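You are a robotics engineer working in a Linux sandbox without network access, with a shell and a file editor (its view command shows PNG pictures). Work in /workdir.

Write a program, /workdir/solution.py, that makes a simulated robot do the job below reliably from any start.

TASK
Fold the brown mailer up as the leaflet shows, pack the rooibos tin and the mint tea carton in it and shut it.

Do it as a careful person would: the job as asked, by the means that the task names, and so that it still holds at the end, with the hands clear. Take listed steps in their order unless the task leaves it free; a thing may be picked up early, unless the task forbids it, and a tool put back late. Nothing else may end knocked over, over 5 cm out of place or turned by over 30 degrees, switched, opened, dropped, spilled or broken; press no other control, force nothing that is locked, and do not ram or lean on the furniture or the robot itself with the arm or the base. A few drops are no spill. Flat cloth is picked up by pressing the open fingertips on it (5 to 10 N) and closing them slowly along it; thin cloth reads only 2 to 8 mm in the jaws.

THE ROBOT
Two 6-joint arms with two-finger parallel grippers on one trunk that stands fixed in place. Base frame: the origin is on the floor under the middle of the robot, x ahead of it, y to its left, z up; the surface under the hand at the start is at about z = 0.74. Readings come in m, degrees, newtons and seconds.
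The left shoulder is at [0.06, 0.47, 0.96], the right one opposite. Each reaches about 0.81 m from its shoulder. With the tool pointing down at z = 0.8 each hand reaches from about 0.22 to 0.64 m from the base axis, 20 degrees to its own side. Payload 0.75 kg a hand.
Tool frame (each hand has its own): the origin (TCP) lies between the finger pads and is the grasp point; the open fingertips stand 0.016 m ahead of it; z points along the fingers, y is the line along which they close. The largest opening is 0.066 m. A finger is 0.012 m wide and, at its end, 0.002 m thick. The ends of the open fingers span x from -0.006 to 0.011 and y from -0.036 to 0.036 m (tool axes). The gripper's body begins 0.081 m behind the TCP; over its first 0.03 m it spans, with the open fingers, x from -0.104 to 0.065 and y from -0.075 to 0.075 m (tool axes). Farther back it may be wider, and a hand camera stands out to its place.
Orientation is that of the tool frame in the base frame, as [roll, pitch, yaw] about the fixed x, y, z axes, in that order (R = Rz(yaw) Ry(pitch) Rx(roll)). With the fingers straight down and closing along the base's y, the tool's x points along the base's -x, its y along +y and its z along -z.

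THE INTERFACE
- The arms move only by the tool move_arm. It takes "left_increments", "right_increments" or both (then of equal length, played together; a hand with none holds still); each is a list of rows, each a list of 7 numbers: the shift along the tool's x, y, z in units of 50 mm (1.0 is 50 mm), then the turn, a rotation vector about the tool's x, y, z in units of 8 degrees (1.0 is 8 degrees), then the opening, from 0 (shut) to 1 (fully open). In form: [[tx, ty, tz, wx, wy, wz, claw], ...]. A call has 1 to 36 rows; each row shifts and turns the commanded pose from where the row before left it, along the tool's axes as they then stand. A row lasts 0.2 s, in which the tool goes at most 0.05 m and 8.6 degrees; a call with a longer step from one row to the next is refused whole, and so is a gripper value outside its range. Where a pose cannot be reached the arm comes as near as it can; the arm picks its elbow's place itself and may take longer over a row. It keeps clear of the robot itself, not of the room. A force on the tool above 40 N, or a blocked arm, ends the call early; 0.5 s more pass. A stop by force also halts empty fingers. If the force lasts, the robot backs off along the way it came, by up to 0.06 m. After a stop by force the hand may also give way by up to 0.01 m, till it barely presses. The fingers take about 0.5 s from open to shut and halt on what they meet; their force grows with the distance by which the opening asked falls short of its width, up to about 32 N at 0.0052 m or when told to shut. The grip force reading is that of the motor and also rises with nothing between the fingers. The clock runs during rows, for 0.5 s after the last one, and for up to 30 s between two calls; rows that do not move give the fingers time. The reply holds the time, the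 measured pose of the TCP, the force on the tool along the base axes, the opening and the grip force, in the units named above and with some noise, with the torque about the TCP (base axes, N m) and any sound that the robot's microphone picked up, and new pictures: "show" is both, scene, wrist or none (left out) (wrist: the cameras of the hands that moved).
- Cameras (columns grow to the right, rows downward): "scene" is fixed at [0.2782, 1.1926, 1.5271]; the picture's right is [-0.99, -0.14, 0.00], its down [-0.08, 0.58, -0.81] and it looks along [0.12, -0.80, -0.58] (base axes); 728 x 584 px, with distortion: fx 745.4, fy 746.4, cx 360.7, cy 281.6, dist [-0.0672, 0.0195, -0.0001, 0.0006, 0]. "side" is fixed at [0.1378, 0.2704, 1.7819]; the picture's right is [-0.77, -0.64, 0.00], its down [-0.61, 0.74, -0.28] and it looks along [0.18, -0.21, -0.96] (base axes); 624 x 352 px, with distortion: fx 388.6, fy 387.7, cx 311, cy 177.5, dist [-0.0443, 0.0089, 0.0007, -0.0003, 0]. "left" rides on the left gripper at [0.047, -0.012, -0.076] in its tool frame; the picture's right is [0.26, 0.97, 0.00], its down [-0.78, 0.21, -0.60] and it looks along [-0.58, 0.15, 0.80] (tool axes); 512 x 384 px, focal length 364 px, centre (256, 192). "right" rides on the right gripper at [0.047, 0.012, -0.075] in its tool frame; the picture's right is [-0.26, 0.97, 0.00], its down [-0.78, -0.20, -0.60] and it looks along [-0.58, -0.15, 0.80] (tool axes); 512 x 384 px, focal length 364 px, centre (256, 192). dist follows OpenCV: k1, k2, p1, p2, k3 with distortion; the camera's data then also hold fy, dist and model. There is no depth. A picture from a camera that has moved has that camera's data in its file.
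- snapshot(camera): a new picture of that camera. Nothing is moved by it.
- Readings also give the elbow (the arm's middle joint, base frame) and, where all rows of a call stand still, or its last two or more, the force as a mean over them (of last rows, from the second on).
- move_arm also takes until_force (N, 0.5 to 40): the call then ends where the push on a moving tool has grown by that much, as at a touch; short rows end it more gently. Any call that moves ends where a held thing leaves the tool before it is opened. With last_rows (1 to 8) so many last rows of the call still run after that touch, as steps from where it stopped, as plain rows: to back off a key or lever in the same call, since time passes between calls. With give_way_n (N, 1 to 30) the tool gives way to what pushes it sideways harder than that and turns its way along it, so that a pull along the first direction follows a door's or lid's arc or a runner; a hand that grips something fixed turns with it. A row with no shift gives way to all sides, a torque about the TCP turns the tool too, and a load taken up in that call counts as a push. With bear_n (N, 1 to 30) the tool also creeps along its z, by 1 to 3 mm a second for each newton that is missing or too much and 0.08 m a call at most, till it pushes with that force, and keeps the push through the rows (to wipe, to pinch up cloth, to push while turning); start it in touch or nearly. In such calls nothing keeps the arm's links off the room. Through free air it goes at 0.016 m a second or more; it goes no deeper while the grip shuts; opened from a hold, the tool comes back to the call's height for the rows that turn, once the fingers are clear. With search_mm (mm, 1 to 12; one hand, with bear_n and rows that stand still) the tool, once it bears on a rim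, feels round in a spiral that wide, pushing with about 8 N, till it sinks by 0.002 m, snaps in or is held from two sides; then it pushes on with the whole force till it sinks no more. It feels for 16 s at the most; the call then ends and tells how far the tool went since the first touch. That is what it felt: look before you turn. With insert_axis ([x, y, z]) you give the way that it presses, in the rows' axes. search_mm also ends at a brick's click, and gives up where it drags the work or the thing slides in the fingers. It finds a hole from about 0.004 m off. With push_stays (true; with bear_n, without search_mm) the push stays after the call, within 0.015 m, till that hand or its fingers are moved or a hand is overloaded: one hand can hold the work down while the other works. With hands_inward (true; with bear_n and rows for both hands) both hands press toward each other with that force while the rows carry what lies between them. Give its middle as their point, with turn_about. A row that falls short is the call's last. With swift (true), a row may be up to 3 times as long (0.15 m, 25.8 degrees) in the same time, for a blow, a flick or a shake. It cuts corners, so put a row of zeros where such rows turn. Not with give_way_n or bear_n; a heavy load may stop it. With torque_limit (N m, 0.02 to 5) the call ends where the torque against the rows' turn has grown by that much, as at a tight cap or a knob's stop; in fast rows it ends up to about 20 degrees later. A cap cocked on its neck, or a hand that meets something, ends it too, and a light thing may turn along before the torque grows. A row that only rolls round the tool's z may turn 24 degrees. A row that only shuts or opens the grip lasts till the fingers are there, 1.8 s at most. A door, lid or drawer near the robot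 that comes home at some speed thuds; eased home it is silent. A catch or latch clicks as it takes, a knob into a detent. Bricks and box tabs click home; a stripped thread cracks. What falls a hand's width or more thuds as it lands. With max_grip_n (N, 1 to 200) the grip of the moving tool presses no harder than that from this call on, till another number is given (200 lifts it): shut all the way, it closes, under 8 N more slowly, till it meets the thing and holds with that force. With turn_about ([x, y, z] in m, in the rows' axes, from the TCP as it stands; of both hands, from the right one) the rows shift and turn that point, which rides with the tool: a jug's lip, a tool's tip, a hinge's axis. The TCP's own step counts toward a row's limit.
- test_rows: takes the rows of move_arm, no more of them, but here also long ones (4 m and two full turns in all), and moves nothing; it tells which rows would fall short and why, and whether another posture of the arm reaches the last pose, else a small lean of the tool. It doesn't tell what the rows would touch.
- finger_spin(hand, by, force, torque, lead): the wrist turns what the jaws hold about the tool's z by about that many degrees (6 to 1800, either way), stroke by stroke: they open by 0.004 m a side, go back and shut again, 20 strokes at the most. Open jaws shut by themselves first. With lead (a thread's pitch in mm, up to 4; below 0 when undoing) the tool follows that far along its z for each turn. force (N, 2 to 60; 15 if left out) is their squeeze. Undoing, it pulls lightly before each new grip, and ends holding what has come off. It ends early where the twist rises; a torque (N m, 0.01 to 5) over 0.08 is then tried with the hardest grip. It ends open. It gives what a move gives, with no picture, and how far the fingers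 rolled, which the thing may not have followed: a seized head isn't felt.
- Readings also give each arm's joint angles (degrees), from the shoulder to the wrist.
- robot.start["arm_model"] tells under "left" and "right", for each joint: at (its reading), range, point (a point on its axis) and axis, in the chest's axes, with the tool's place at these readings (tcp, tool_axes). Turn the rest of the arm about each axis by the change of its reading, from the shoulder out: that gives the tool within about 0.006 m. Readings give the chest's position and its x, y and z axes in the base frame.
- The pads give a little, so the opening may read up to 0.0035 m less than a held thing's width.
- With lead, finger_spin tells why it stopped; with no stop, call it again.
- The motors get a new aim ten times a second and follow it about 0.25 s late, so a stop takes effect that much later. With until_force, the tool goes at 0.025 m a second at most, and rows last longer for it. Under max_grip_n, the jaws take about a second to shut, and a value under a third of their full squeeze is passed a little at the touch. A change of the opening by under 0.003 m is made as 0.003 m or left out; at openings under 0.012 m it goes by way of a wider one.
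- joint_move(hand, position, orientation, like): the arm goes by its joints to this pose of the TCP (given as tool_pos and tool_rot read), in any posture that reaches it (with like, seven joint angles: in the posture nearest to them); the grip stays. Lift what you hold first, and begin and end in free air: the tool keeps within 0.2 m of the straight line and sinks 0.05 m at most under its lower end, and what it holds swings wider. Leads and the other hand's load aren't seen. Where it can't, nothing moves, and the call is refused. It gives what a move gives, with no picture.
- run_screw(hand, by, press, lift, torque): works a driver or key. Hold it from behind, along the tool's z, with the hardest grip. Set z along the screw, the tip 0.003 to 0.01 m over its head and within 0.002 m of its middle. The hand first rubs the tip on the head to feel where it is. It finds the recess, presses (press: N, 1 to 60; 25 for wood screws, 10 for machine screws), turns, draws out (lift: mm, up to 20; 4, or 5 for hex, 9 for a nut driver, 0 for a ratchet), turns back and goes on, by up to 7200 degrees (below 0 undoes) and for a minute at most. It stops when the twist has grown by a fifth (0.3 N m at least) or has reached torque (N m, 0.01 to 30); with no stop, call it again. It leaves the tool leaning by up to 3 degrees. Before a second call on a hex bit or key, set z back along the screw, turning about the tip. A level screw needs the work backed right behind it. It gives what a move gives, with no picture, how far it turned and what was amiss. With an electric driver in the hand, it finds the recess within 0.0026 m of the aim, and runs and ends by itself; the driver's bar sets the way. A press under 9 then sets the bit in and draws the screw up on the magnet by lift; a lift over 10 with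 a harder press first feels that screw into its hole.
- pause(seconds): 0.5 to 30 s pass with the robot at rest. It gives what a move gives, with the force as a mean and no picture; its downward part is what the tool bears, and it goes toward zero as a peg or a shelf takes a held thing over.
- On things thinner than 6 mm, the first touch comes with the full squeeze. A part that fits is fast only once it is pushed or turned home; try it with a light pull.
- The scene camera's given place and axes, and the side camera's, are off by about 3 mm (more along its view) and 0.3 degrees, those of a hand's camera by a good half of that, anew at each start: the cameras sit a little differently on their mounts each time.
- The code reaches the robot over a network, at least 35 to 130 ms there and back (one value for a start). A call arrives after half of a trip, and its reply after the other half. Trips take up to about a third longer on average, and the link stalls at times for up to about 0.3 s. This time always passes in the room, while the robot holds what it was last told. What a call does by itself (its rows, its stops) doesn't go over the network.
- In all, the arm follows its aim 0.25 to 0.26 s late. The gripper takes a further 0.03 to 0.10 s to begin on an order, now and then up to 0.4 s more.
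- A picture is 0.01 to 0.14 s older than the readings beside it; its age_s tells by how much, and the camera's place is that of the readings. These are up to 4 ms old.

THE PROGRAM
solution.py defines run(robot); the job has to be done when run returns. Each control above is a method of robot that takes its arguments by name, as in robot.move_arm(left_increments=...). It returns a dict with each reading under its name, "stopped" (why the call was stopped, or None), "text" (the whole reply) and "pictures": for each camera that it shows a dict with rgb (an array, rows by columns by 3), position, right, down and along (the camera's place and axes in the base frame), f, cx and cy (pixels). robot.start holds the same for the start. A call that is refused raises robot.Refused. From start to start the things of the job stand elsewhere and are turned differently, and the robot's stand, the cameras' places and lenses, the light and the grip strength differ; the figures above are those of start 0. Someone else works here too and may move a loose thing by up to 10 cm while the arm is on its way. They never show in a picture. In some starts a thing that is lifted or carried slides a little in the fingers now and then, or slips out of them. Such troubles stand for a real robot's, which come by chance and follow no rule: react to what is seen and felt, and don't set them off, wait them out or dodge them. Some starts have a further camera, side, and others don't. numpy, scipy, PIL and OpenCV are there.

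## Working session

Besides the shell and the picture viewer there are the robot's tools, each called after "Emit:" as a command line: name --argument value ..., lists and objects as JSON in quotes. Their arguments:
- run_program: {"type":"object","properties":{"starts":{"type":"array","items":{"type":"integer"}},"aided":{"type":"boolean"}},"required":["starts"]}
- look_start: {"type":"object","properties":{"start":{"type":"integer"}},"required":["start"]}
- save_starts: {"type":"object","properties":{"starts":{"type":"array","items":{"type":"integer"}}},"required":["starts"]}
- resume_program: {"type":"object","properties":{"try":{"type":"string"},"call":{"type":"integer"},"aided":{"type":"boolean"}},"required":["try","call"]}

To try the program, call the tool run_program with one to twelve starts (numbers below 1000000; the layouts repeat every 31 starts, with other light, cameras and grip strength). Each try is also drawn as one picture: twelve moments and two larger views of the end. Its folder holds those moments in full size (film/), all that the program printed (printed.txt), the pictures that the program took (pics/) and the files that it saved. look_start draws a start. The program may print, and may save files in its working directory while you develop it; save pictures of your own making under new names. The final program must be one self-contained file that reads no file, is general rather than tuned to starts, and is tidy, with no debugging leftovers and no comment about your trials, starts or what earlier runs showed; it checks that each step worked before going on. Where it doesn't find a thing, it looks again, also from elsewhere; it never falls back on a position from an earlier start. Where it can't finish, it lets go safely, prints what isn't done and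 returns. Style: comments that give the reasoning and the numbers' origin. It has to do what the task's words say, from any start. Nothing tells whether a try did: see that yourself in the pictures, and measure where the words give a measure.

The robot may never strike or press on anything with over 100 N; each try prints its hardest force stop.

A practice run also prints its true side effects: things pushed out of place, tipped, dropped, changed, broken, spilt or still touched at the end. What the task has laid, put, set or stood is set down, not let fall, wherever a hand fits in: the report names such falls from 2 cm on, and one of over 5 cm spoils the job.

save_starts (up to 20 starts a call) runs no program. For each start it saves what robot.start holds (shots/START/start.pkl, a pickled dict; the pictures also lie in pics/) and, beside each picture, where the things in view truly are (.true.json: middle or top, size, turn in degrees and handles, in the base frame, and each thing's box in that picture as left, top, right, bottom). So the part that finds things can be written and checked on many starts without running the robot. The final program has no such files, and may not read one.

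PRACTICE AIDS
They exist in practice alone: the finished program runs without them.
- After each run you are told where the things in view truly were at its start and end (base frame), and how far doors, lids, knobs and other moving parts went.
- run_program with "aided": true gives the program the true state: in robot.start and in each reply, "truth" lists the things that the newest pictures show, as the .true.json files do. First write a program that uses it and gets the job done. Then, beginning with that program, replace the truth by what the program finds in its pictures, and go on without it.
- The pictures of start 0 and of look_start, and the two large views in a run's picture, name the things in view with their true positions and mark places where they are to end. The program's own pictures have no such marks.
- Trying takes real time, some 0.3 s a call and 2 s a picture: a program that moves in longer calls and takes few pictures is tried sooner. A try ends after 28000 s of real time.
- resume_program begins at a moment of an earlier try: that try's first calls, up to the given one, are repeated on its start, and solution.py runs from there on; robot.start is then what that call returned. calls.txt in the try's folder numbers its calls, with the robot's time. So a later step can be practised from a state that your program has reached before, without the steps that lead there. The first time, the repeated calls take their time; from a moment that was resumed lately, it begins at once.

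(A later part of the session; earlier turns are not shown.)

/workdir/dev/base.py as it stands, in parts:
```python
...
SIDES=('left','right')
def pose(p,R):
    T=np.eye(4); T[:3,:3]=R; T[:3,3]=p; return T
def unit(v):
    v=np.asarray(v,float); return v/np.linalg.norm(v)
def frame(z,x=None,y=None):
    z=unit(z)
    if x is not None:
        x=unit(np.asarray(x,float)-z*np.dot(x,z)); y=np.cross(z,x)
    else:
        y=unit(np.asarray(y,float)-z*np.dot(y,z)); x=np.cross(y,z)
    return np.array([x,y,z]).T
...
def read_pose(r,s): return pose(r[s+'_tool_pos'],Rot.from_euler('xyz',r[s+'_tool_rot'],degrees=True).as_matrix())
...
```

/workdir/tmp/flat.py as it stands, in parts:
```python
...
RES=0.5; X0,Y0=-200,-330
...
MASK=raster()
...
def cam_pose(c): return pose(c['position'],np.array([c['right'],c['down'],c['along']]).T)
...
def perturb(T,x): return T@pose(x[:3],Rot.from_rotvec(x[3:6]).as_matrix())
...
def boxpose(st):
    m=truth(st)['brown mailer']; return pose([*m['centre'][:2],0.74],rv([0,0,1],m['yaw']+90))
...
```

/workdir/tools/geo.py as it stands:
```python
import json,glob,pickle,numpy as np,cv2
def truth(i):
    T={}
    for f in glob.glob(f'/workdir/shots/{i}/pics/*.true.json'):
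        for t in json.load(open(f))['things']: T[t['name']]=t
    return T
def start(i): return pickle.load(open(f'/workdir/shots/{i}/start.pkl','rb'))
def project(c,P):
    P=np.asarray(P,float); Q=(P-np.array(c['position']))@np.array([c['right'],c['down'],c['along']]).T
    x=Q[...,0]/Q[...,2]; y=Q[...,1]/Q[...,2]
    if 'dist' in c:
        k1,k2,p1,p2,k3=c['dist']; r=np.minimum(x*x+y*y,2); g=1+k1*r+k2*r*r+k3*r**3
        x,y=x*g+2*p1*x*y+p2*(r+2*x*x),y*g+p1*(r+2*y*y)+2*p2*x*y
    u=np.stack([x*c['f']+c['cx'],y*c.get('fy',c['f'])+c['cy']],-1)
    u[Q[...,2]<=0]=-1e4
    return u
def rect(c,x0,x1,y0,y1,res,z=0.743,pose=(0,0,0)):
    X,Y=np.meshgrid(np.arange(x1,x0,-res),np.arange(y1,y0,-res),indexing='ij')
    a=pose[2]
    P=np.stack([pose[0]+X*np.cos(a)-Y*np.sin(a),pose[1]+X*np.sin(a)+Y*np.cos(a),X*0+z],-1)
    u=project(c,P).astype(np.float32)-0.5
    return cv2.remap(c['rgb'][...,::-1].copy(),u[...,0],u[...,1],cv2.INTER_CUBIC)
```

View /workdir/tmp/m.png

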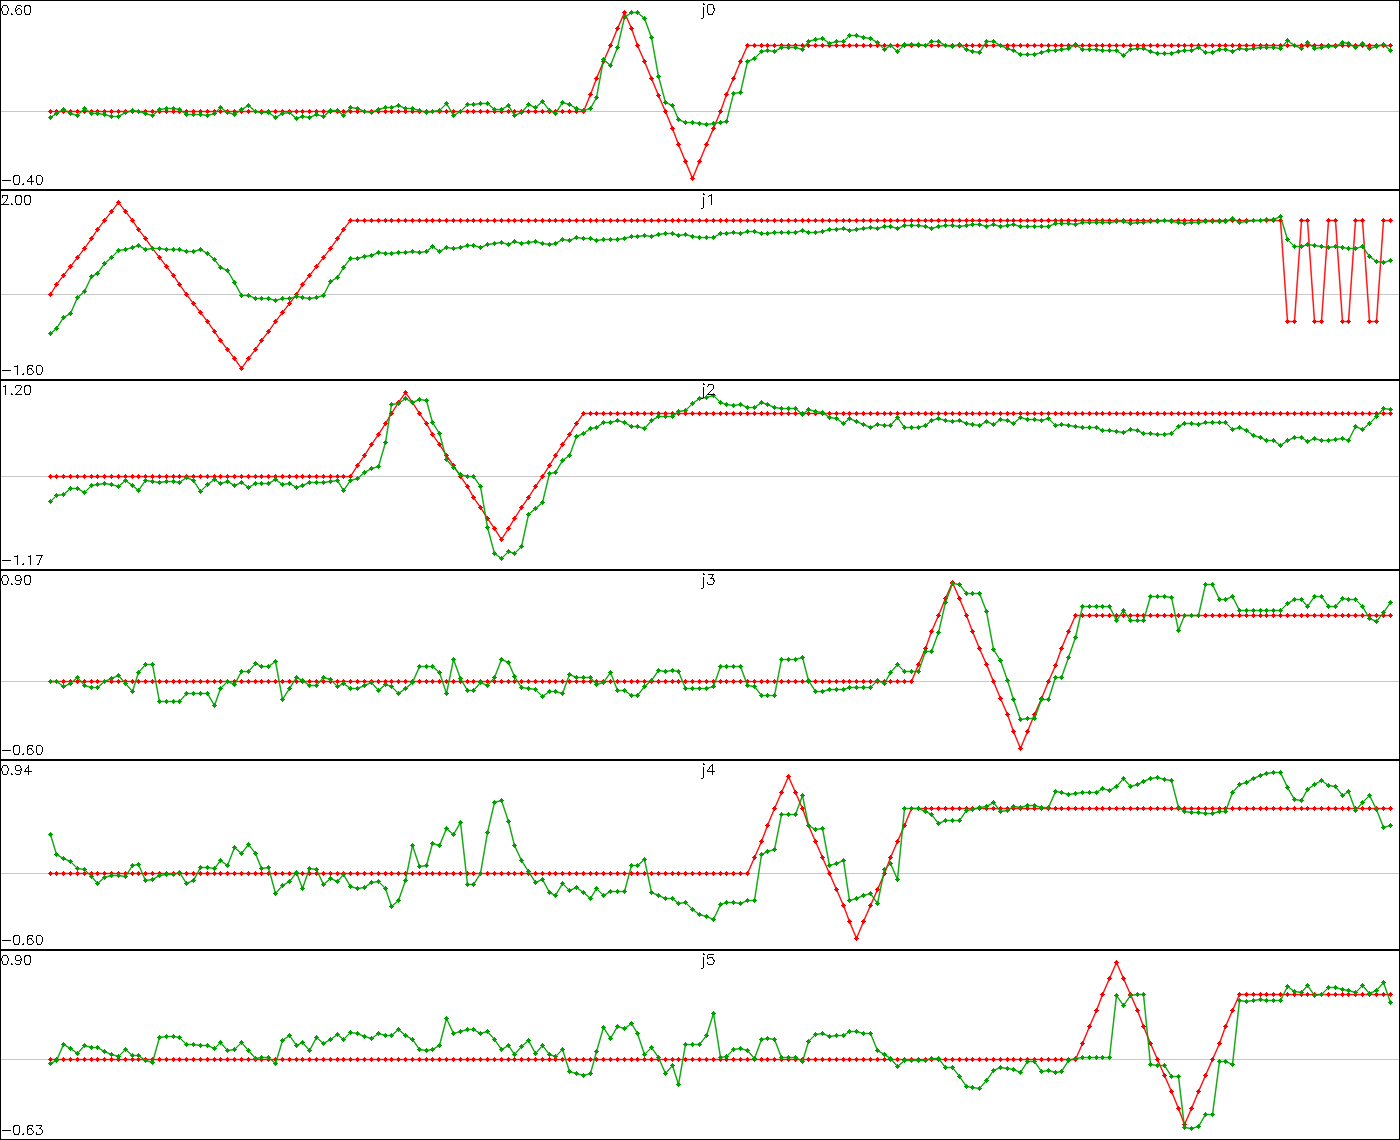

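```bash
cd /workdir
cat > tmp/t.py <<'EOF'
exec(open('/workdir/tmp/flat.py').read().split("if __name__")[0])
g=np.mgrid[-180:330:6,-320:320:6].reshape(2,-1).T.astype(float)
D=cv2.distanceTransform(MASK,cv2.DIST_L2,3)*RES-cv2.distanceTransform(255-MASK,cv2.DIST_L2,3)*RES
d=D[((g[:,0]-X0)/RES).astype(int),((g[:,1]-Y0)/RES).astype(int)]
for i in range(31):
    S=start(i); B=boxpose(i); P=np.c_[g/1e3,np.zeros(len(g))]@B[:3,:3].T+B[:3,3]; o=f'{i:2d}'
    for k in ('scene','side','left','right'):
        if k not in S['pictures']: continue
        c=S['pictures'][k]; u=project(c,P).astype(int); H,W=c['rgb'].shape[:2]; ok=(u[:,0]>0)&(u[:,0]<W)&(u[:,1]>0)&(u[:,1]<H)
        I=cv2.blur(c['rgb'].astype(np.float32),(3,3))+1; v=I[np.clip(u[:,1],0,H-1),np.clip(u[:,0],0,W-1)]; ok&=v[:,1]>60
        o+=' |'
        for m in (d>20,(d<-20)&(P[:,0]>.25)&(P[:,0]<.58)):
            w=v[ok&m]
            o+=(' %3.0f %5.2f %5.2f'%(np.median(w[:,1]),np.median(np.log(w[:,0]/w[:,1])),np.median(np.log(w[:,2]/w[:,1]))) if len(w)>30 else ' '*16)
    print(o)
EOF
python3 tmp/t.py
```

```text
 0 | 120  0.17 -0.37 115 -0.14 -0.19 | 131  0.23 -0.38 123 -0.07 -0.20 |                 135 -0.10 -0.22 | 129  0.24 -0.39 120 -0.07 -0.21
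 1 | 155  0.22 -0.31 148 -0.07 -0.15 | 151  0.19 -0.30 146 -0.10 -0.14 | 191  0.15 -0.27 176 -0.14 -0.12 | 168  0.20 -0.30 174 -0.09 -0.14
 2 | 139  0.17 -0.27 135 -0.12 -0.10 | 139  0.17 -0.28 130 -0.13 -0.11 | 143  0.15 -0.27 134 -0.15 -0.10 | 135  0.20 -0.29 131 -0.11 -0.11
 3 | 144  0.16 -0.28 137 -0.14 -0.12 | 140  0.17 -0.30 135 -0.12 -0.14 | 154  0.14 -0.27 138 -0.17 -0.11 | 141  0.11 -0.27 148 -0.18 -0.11
 4 | 177  0.20 -0.29 186 -0.09 -0.12 | 138  0.16 -0.28 141 -0.15 -0.11 | 157  0.10 -0.17 146 -0.21 -0.01 | 104  0.21 -0.34 124 -0.11 -0.14
 5 | 143  0.14 -0.27 140 -0.16 -0.12 | 144  0.18 -0.35 136 -0.13 -0.19 | 149  0.18 -0.33 136 -0.12 -0.17 | 130  0.19 -0.31 136 -0.11 -0.14
 6 | 124  0.14 -0.29 111 -0.19 -0.12 | 122  0.17 -0.32 113 -0.15 -0.15 | 128  0.17 -0.32 115 -0.15 -0.15 | 134  0.11 -0.27 129 -0.22 -0.10
 7 | 124  0.19 -0.30 127 -0.13 -0.13 | 148  0.15 -0.28 151 -0.16 -0.11 | 131  0.13 -0.28 127 -0.18 -0.11 | 137  0.15 -0.31 146 -0.17 -0.13
 8 | 134  0.19 -0.32 131 -0.11 -0.14 | 173  0.18 -0.29 173 -0.12 -0.12 | 142  0.19 -0.30 130 -0.11 -0.14 | 137  0.18 -0.30 141 -0.12 -0.11
 9 | 161  0.18 -0.33 129 -0.12 -0.16 | 128  0.26 -0.37 113 -0.04 -0.20 | 154  0.20 -0.33 134 -0.10 -0.17 | 125  0.17 -0.32 115 -0.13 -0.15
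10 | 146  0.20 -0.36 139 -0.09 -0.18 | 158  0.18 -0.34 149 -0.11 -0.18 | 144  0.18 -0.35 135 -0.12 -0.18 | 126  0.20 -0.36 128 -0.11 -0.18
11 | 135  0.15 -0.31 134 -0.15 -0.16 | 128  0.17 -0.34 125 -0.14 -0.17 | 129  0.17 -0.34 115 -0.13 -0.18 | 133  0.18 -0.34 128 -0.14 -0.17
12 | 140  0.12 -0.27 130 -0.18 -0.11 | 116  0.16 -0.30 102 -0.14 -0.15 | 154  0.17 -0.30 125 -0.14 -0.14 | 150  0.14 -0.29 149 -0.16 -0.12
13 | 160  0.14 -0.27 160 -0.15 -0.11 | 151  0.16 -0.29 151 -0.13 -0.12 | 156  0.13 -0.28 149 -0.17 -0.13 | 152  0.17 -0.32 156 -0.13 -0.14
14 | 127  0.16 -0.27 131 -0.16 -0.09 | 114  0.13 -0.26 116 -0.20 -0.09 | 117  0.14 -0.27 111 -0.19 -0.10 | 116  0.16 -0.26 123 -0.17 -0.08
15 | 123  0.10 -0.28 112 -0.22 -0.10 | 144  0.16 -0.29 131 -0.15 -0.13 | 123  0.14 -0.28 111 -0.19 -0.11 | 121  0.14 -0.28 115 -0.18 -0.10
16 | 147  0.17 -0.28 134 -0.13 -0.11 | 150  0.15 -0.27 139 -0.15 -0.10 | 115  0.18 -0.31 103 -0.13 -0.14 |                 155 -0.13 -0.14
17 | 115  0.19 -0.24 122 -0.09 -0.11 | 135  0.17 -0.26 121 -0.14 -0.09 | 149  0.13 -0.26 120 -0.17 -0.10 | 133  0.16 -0.26 137 -0.15 -0.09
18 | 121  0.14 -0.26 115 -0.17 -0.10 | 114  0.23 -0.33 110 -0.07 -0.16 | 135  0.23 -0.33 125 -0.07 -0.16 | 127  0.19 -0.30 122 -0.12 -0.13
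19 | 131  0.14 -0.28 127 -0.17 -0.11 | 126  0.14 -0.30 121 -0.17 -0.14 | 127  0.17 -0.32 117 -0.14 -0.15 | 151  0.13 -0.29 144 -0.17 -0.15
20 | 148  0.06 -0.23 133 -0.25 -0.06 | 135  0.16 -0.29 123 -0.15 -0.12 | 148  0.14 -0.28 122 -0.16 -0.11 | 138  0.15 -0.29 136 -0.16 -0.12
21 | 136  0.17 -0.36 126 -0.13 -0.20 | 145  0.16 -0.34 141 -0.14 -0.19 | 142  0.19 -0.34 134 -0.11 -0.18 | 128  0.21 -0.38 134 -0.08 -0.22
22 | 127  0.18 -0.33 119 -0.12 -0.16 | 127  0.14 -0.32 118 -0.16 -0.15 | 141  0.15 -0.34 122 -0.15 -0.17 |                 139 -0.12 -0.17
23 | 135  0.14 -0.25 125 -0.18 -0.08 | 120  0.17 -0.27 117 -0.14 -0.10 | 133  0.12 -0.25 129 -0.19 -0.08 | 122  0.14 -0.27 118 -0.17 -0.10
24 | 135  0.16 -0.27 136 -0.15 -0.10 | 101  0.16 -0.25 104 -0.16 -0.07 | 122  0.14 -0.25 118 -0.17 -0.08 | 123  0.11 -0.24 138 -0.20 -0.06
25 | 146  0.10 -0.26 129 -0.20 -0.09 | 140  0.18 -0.31 138 -0.13 -0.14 | 133  0.12 -0.28 129 -0.20 -0.11 | 123  0.19 -0.28 136 -0.13 -0.11
26 | 144  0.17 -0.30 138 -0.12 -0.15 | 119  0.17 -0.28 108 -0.13 -0.12 | 147  0.14 -0.28 133 -0.17 -0.11 | 147  0.14 -0.26 137 -0.15 -0.10
27 | 141  0.12 -0.25 131 -0.19 -0.08 | 143  0.10 -0.25 132 -0.21 -0.09 | 140  0.17 -0.31 125 -0.13 -0.14 | 144  0.09 -0.25 128 -0.22 -0.08
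28 | 126  0.06 -0.23 124 -0.26 -0.06 | 113  0.13 -0.26 109 -0.19 -0.09 | 132  0.14 -0.23 119 -0.19 -0.06 | 123  0.12 -0.26 130 -0.21 -0.08
29 | 135  0.20 -0.31 141 -0.10 -0.13 | 133  0.22 -0.32 137 -0.08 -0.14 |                 164 -0.11 -0.11 | 155  0.18 -0.28 165 -0.12 -0.10
30 | 166  0.13 -0.24 161 -0.16 -0.08 | 139  0.16 -0.27 134 -0.13 -0.10 | 158  0.13 -0.24 153 -0.16 -0.08 | 145  0.13 -0.25 151 -0.17 -0.08
```

```bash
cd /workdir && cat > tmp/t2.py <<'EOF'
exec(open('/workdir/tmp/flat.py').read().split("if __name__")[0])
# average finger silhouette (right camera mirrored onto the left)
ims=[]
for i in range(31):
    S=start(i)
    for h in SIDES:
        im=S['pictures'][h]['rgb'].astype(np.float32)
        if h=='right': im=im[:,::-1]
        ims.append(im)
M=np.median(np.array(ims),0); g=(255*(M/255.)**0.5).astype(np.uint8)[...,::-1]
one=(255*(ims[2]/255.)**0.5).astype(np.uint8)[...,::-1]
out=cv2.resize(np.hstack([g,one]),None,fx=1.6,fy=1.6,interpolation=cv2.INTER_CUBIC)
for x in range(0,1024,64): cv2.putText(out,str(x%512),(int(x*1.6),12),0,.4,(0,0,255)); cv2.line(out,(int(x*1.6),0),(int(x*1.6),25),(0,0,255))
for y in range(0,384,32): cv2.putText(out,str(y),(0,int(y*1.6)),0,.4,(0,0,255)); cv2.line(out,(0,int(y*1.6)),(25,int(y*1.6)),(0,0,255))
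cv2.imwrite('tmp/m.png',out)
EOF
python3 tmp/t2.py
```

```text
(no output)
```

View /workdir/tmp/m.png

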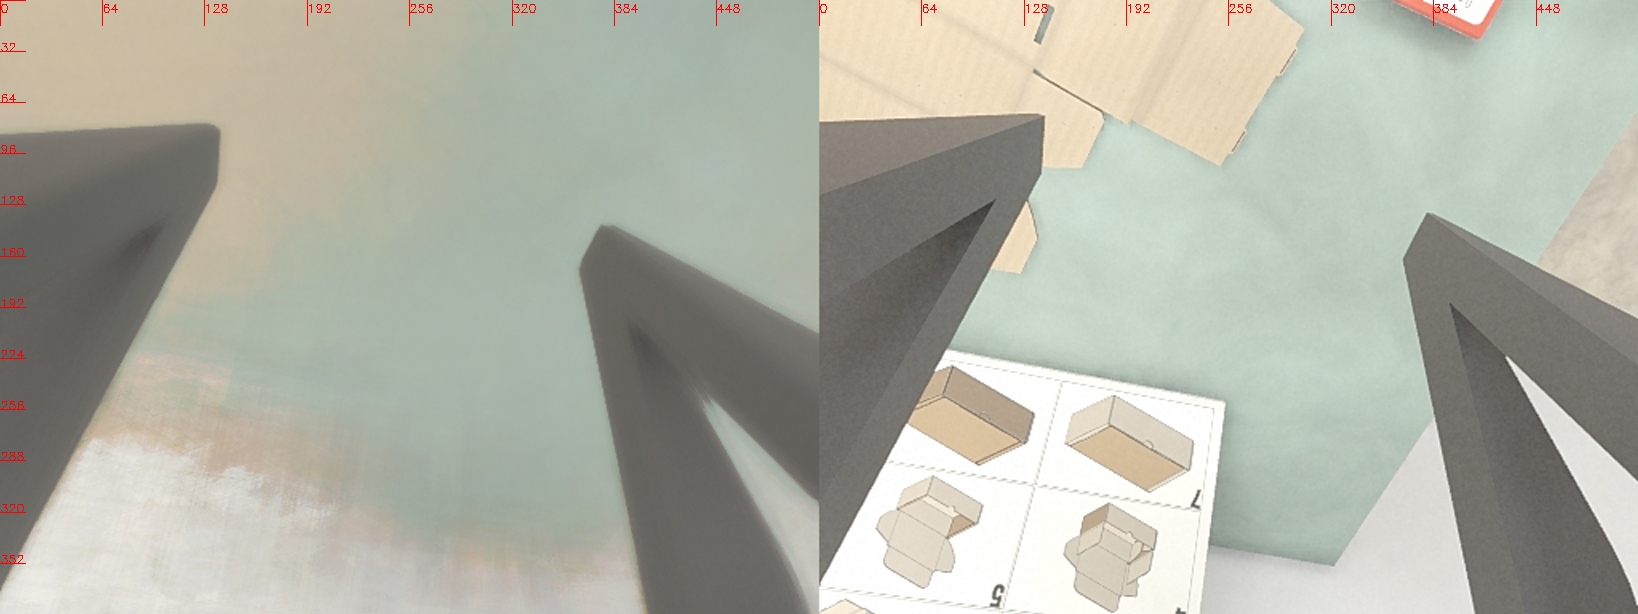

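```bash
cd /workdir && cat > tmp/fing.py <<'EOF'
exec(open('/workdir/tmp/flat.py').read().split("if __name__")[0])
from scipy.optimize import least_squares
# nominal mount from the right camera's given pose, averaged
Xs=[np.linalg.inv(read_pose(start(i),'right'))@cam_pose(start(i)['pictures']['right']) for i in range(31)]
Xm=np.mean(Xs,0); print(Xm.round(5)); 
Xl=np.mean([np.linalg.inv(read_pose(start(i),'left'))@cam_pose(start(i)['pictures']['left']) for i in range(31)],0); print(Xl.round(5))
X=pose([.0471,-.0124,-.0752],frame([-.5772,.1529,.8022],x=[.2561,.9666,0]))
def pr(P,m):
    T=perturb(X,m); Q=(P-T[:3,3])@T[:3,:3]; return Q[:,:2]/Q[:,2:]*364.4+[256,192]
def segs(p):
    x0,x1,zt,yo,xa,ya,xb,yb,z0=p; S=[]
    for s in (-1,1):
        S+=[((x0,s*.033,z0),(x1,s*.033,zt)),((x0,s*.033,z0),(xa,s*ya,-.03)),((x1,s*yo,zt),(xb,s*yb,-.03))]
    return np.array(S)
p0=np.array([-.002,.009,.015,.035,-.015,.035,.02,.05,.015])
hand=[[(137,85),(136,110)],[(130,124),(20,335)],[(122,77),(10,83)],[(374,144),(364,165)],[(364,178),(402,370)],[(392,146),(505,205)]]
def res(p,m,pts):
    S=segs(p); U=pr(S.reshape(-1,3),m).reshape(-1,2,2); o=[]
    for (a,c),q in zip(U,pts):
        t=unit(c-a); o.append((np.array(q)-a)@[t[1],-t[0]])
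    return np.concatenate(o)
p0=least_squares(lambda p:np.r_[res(p,np.zeros(6),hand),(p-p0)*50],p0).x; print(p0)
ALL=[]
for i in range(31):
  for h in SIDES:
    im=start(i)['pictures'][h]['rgb'].astype(np.float32)
    if h=='right': im=im[:,::-1]
    G=np.log(cv2.GaussianBlur(im.mean(2),(0,0),.7)+8); G=cv2.GaussianBlur(im.mean(2),(0,0),.7); pts=[]
    for k,(a,c) in enumerate(hand):
        a,c=np.array(a,float),np.array(c,float); t=unit(c-a); n=np.array([t[1],-t[0]])*[1,1,-1,-1,-1,1][k]
        u=a+np.linspace(.15,.85,9)[:,None]*(c-a); d=np.arange(-14,14,.25); q=u[:,None]+d[None,:,None]*n
        sm=lambda q:map_coordinates(G,[q[...,1]-.5,q[...,0]-.5],order=1,mode='nearest')
        g=(sm(q+.7*n)-sm(q-.7*n))*(sm(q-3*n)<90); pts.append(q[np.arange(9),g.argmax(1)])
    ALL.append(pts)
p=p0; sig=np.array([.0015]*3+[.003]*3)
for it in range(4):
    M=np.array([least_squares(lambda m:np.r_[res(p,m*sig,pts)/.5,m],np.zeros(6),loss='cauchy').x*sig for pts in ALL]); M0=M-M.mean(0)
    p=least_squares(lambda p:np.r_[np.concatenate([res(p,m,pts) for m,pts in zip(M0,ALL)])/.5,(p-p0)*50],p,loss='cauchy').x
    print((p*1e3).round(1),(M.mean(0)*1e3).round(2),(M.std(0)*1e3).round(2),np.median(abs(np.concatenate([res(p,m,pts) for m,pts in zip(M,ALL)]))))
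for i in (5,23): print(i,(M[2*i]*1e3).round(1),(M[2*i+1]*1e3).round(1))
EOF
python3 tmp/fing.py
```

```text
[[-0.2561 -0.7757 -0.5768  0.0471]
 [ 0.9667 -0.2055 -0.1528  0.0125]
 [ 0.     -0.5967  0.8025 -0.0752]
 [ 0.      0.      0.      1.    ]]
[[ 0.2558 -0.7758 -0.5768  0.0472]
 [ 0.9667  0.2053  0.1526 -0.0122]
 [ 0.     -0.5967  0.8025 -0.074 ]
 [ 0.      0.      0.      1.    ]]
[-0.0015  0.0069  0.0157  0.0403 -0.0173  0.0369  0.0174  0.0562  0.0155]
[ -1.6   7.7  16.4  36.6 -18.   37.3  17.2  56.7  16.4] [ 0.78  0.74 -0.66  5.2  -6.83  1.78] [0.75 1.05 1.75 5.74 6.44 2.08] 0.5715857117034864
[ -1.7   7.8  16.4  36.4 -18.2  37.5  17.4  55.7  16.4] [ 0.32  0.25  0.04  2.87 -2.89  0.16] [0.89 0.85 1.76 2.29 2.21 1.76] 0.13514990473010316
[ -1.7   7.8  16.4  36.3 -18.2  37.5  17.4  55.6  16.4] [ 0.05  0.02 -0.01  0.21 -0.61 -0.16] [0.96 0.87 1.76 1.41 1.56 1.75] 0.10267162438874958
[ -1.7   7.8  16.4  36.3 -18.2  37.5  17.4  55.6  16.4] [ 0.03  0.02 -0.01  0.18 -0.42 -0.18] [0.96 0.87 1.76 1.4  1.54 1.75] 0.10294368701999528
5 [ 0.4  0.1  1.6  0.9  0.6 -3.2] [ 0.1 -0.5  3.4 -0.2 -0.2 -1.9]
23 [ 1.3 -0.5  3.3  2.  -1.4  0.1] [ 0.1 -0.1  0.2 -0.3 -0.6 -0.8]
```

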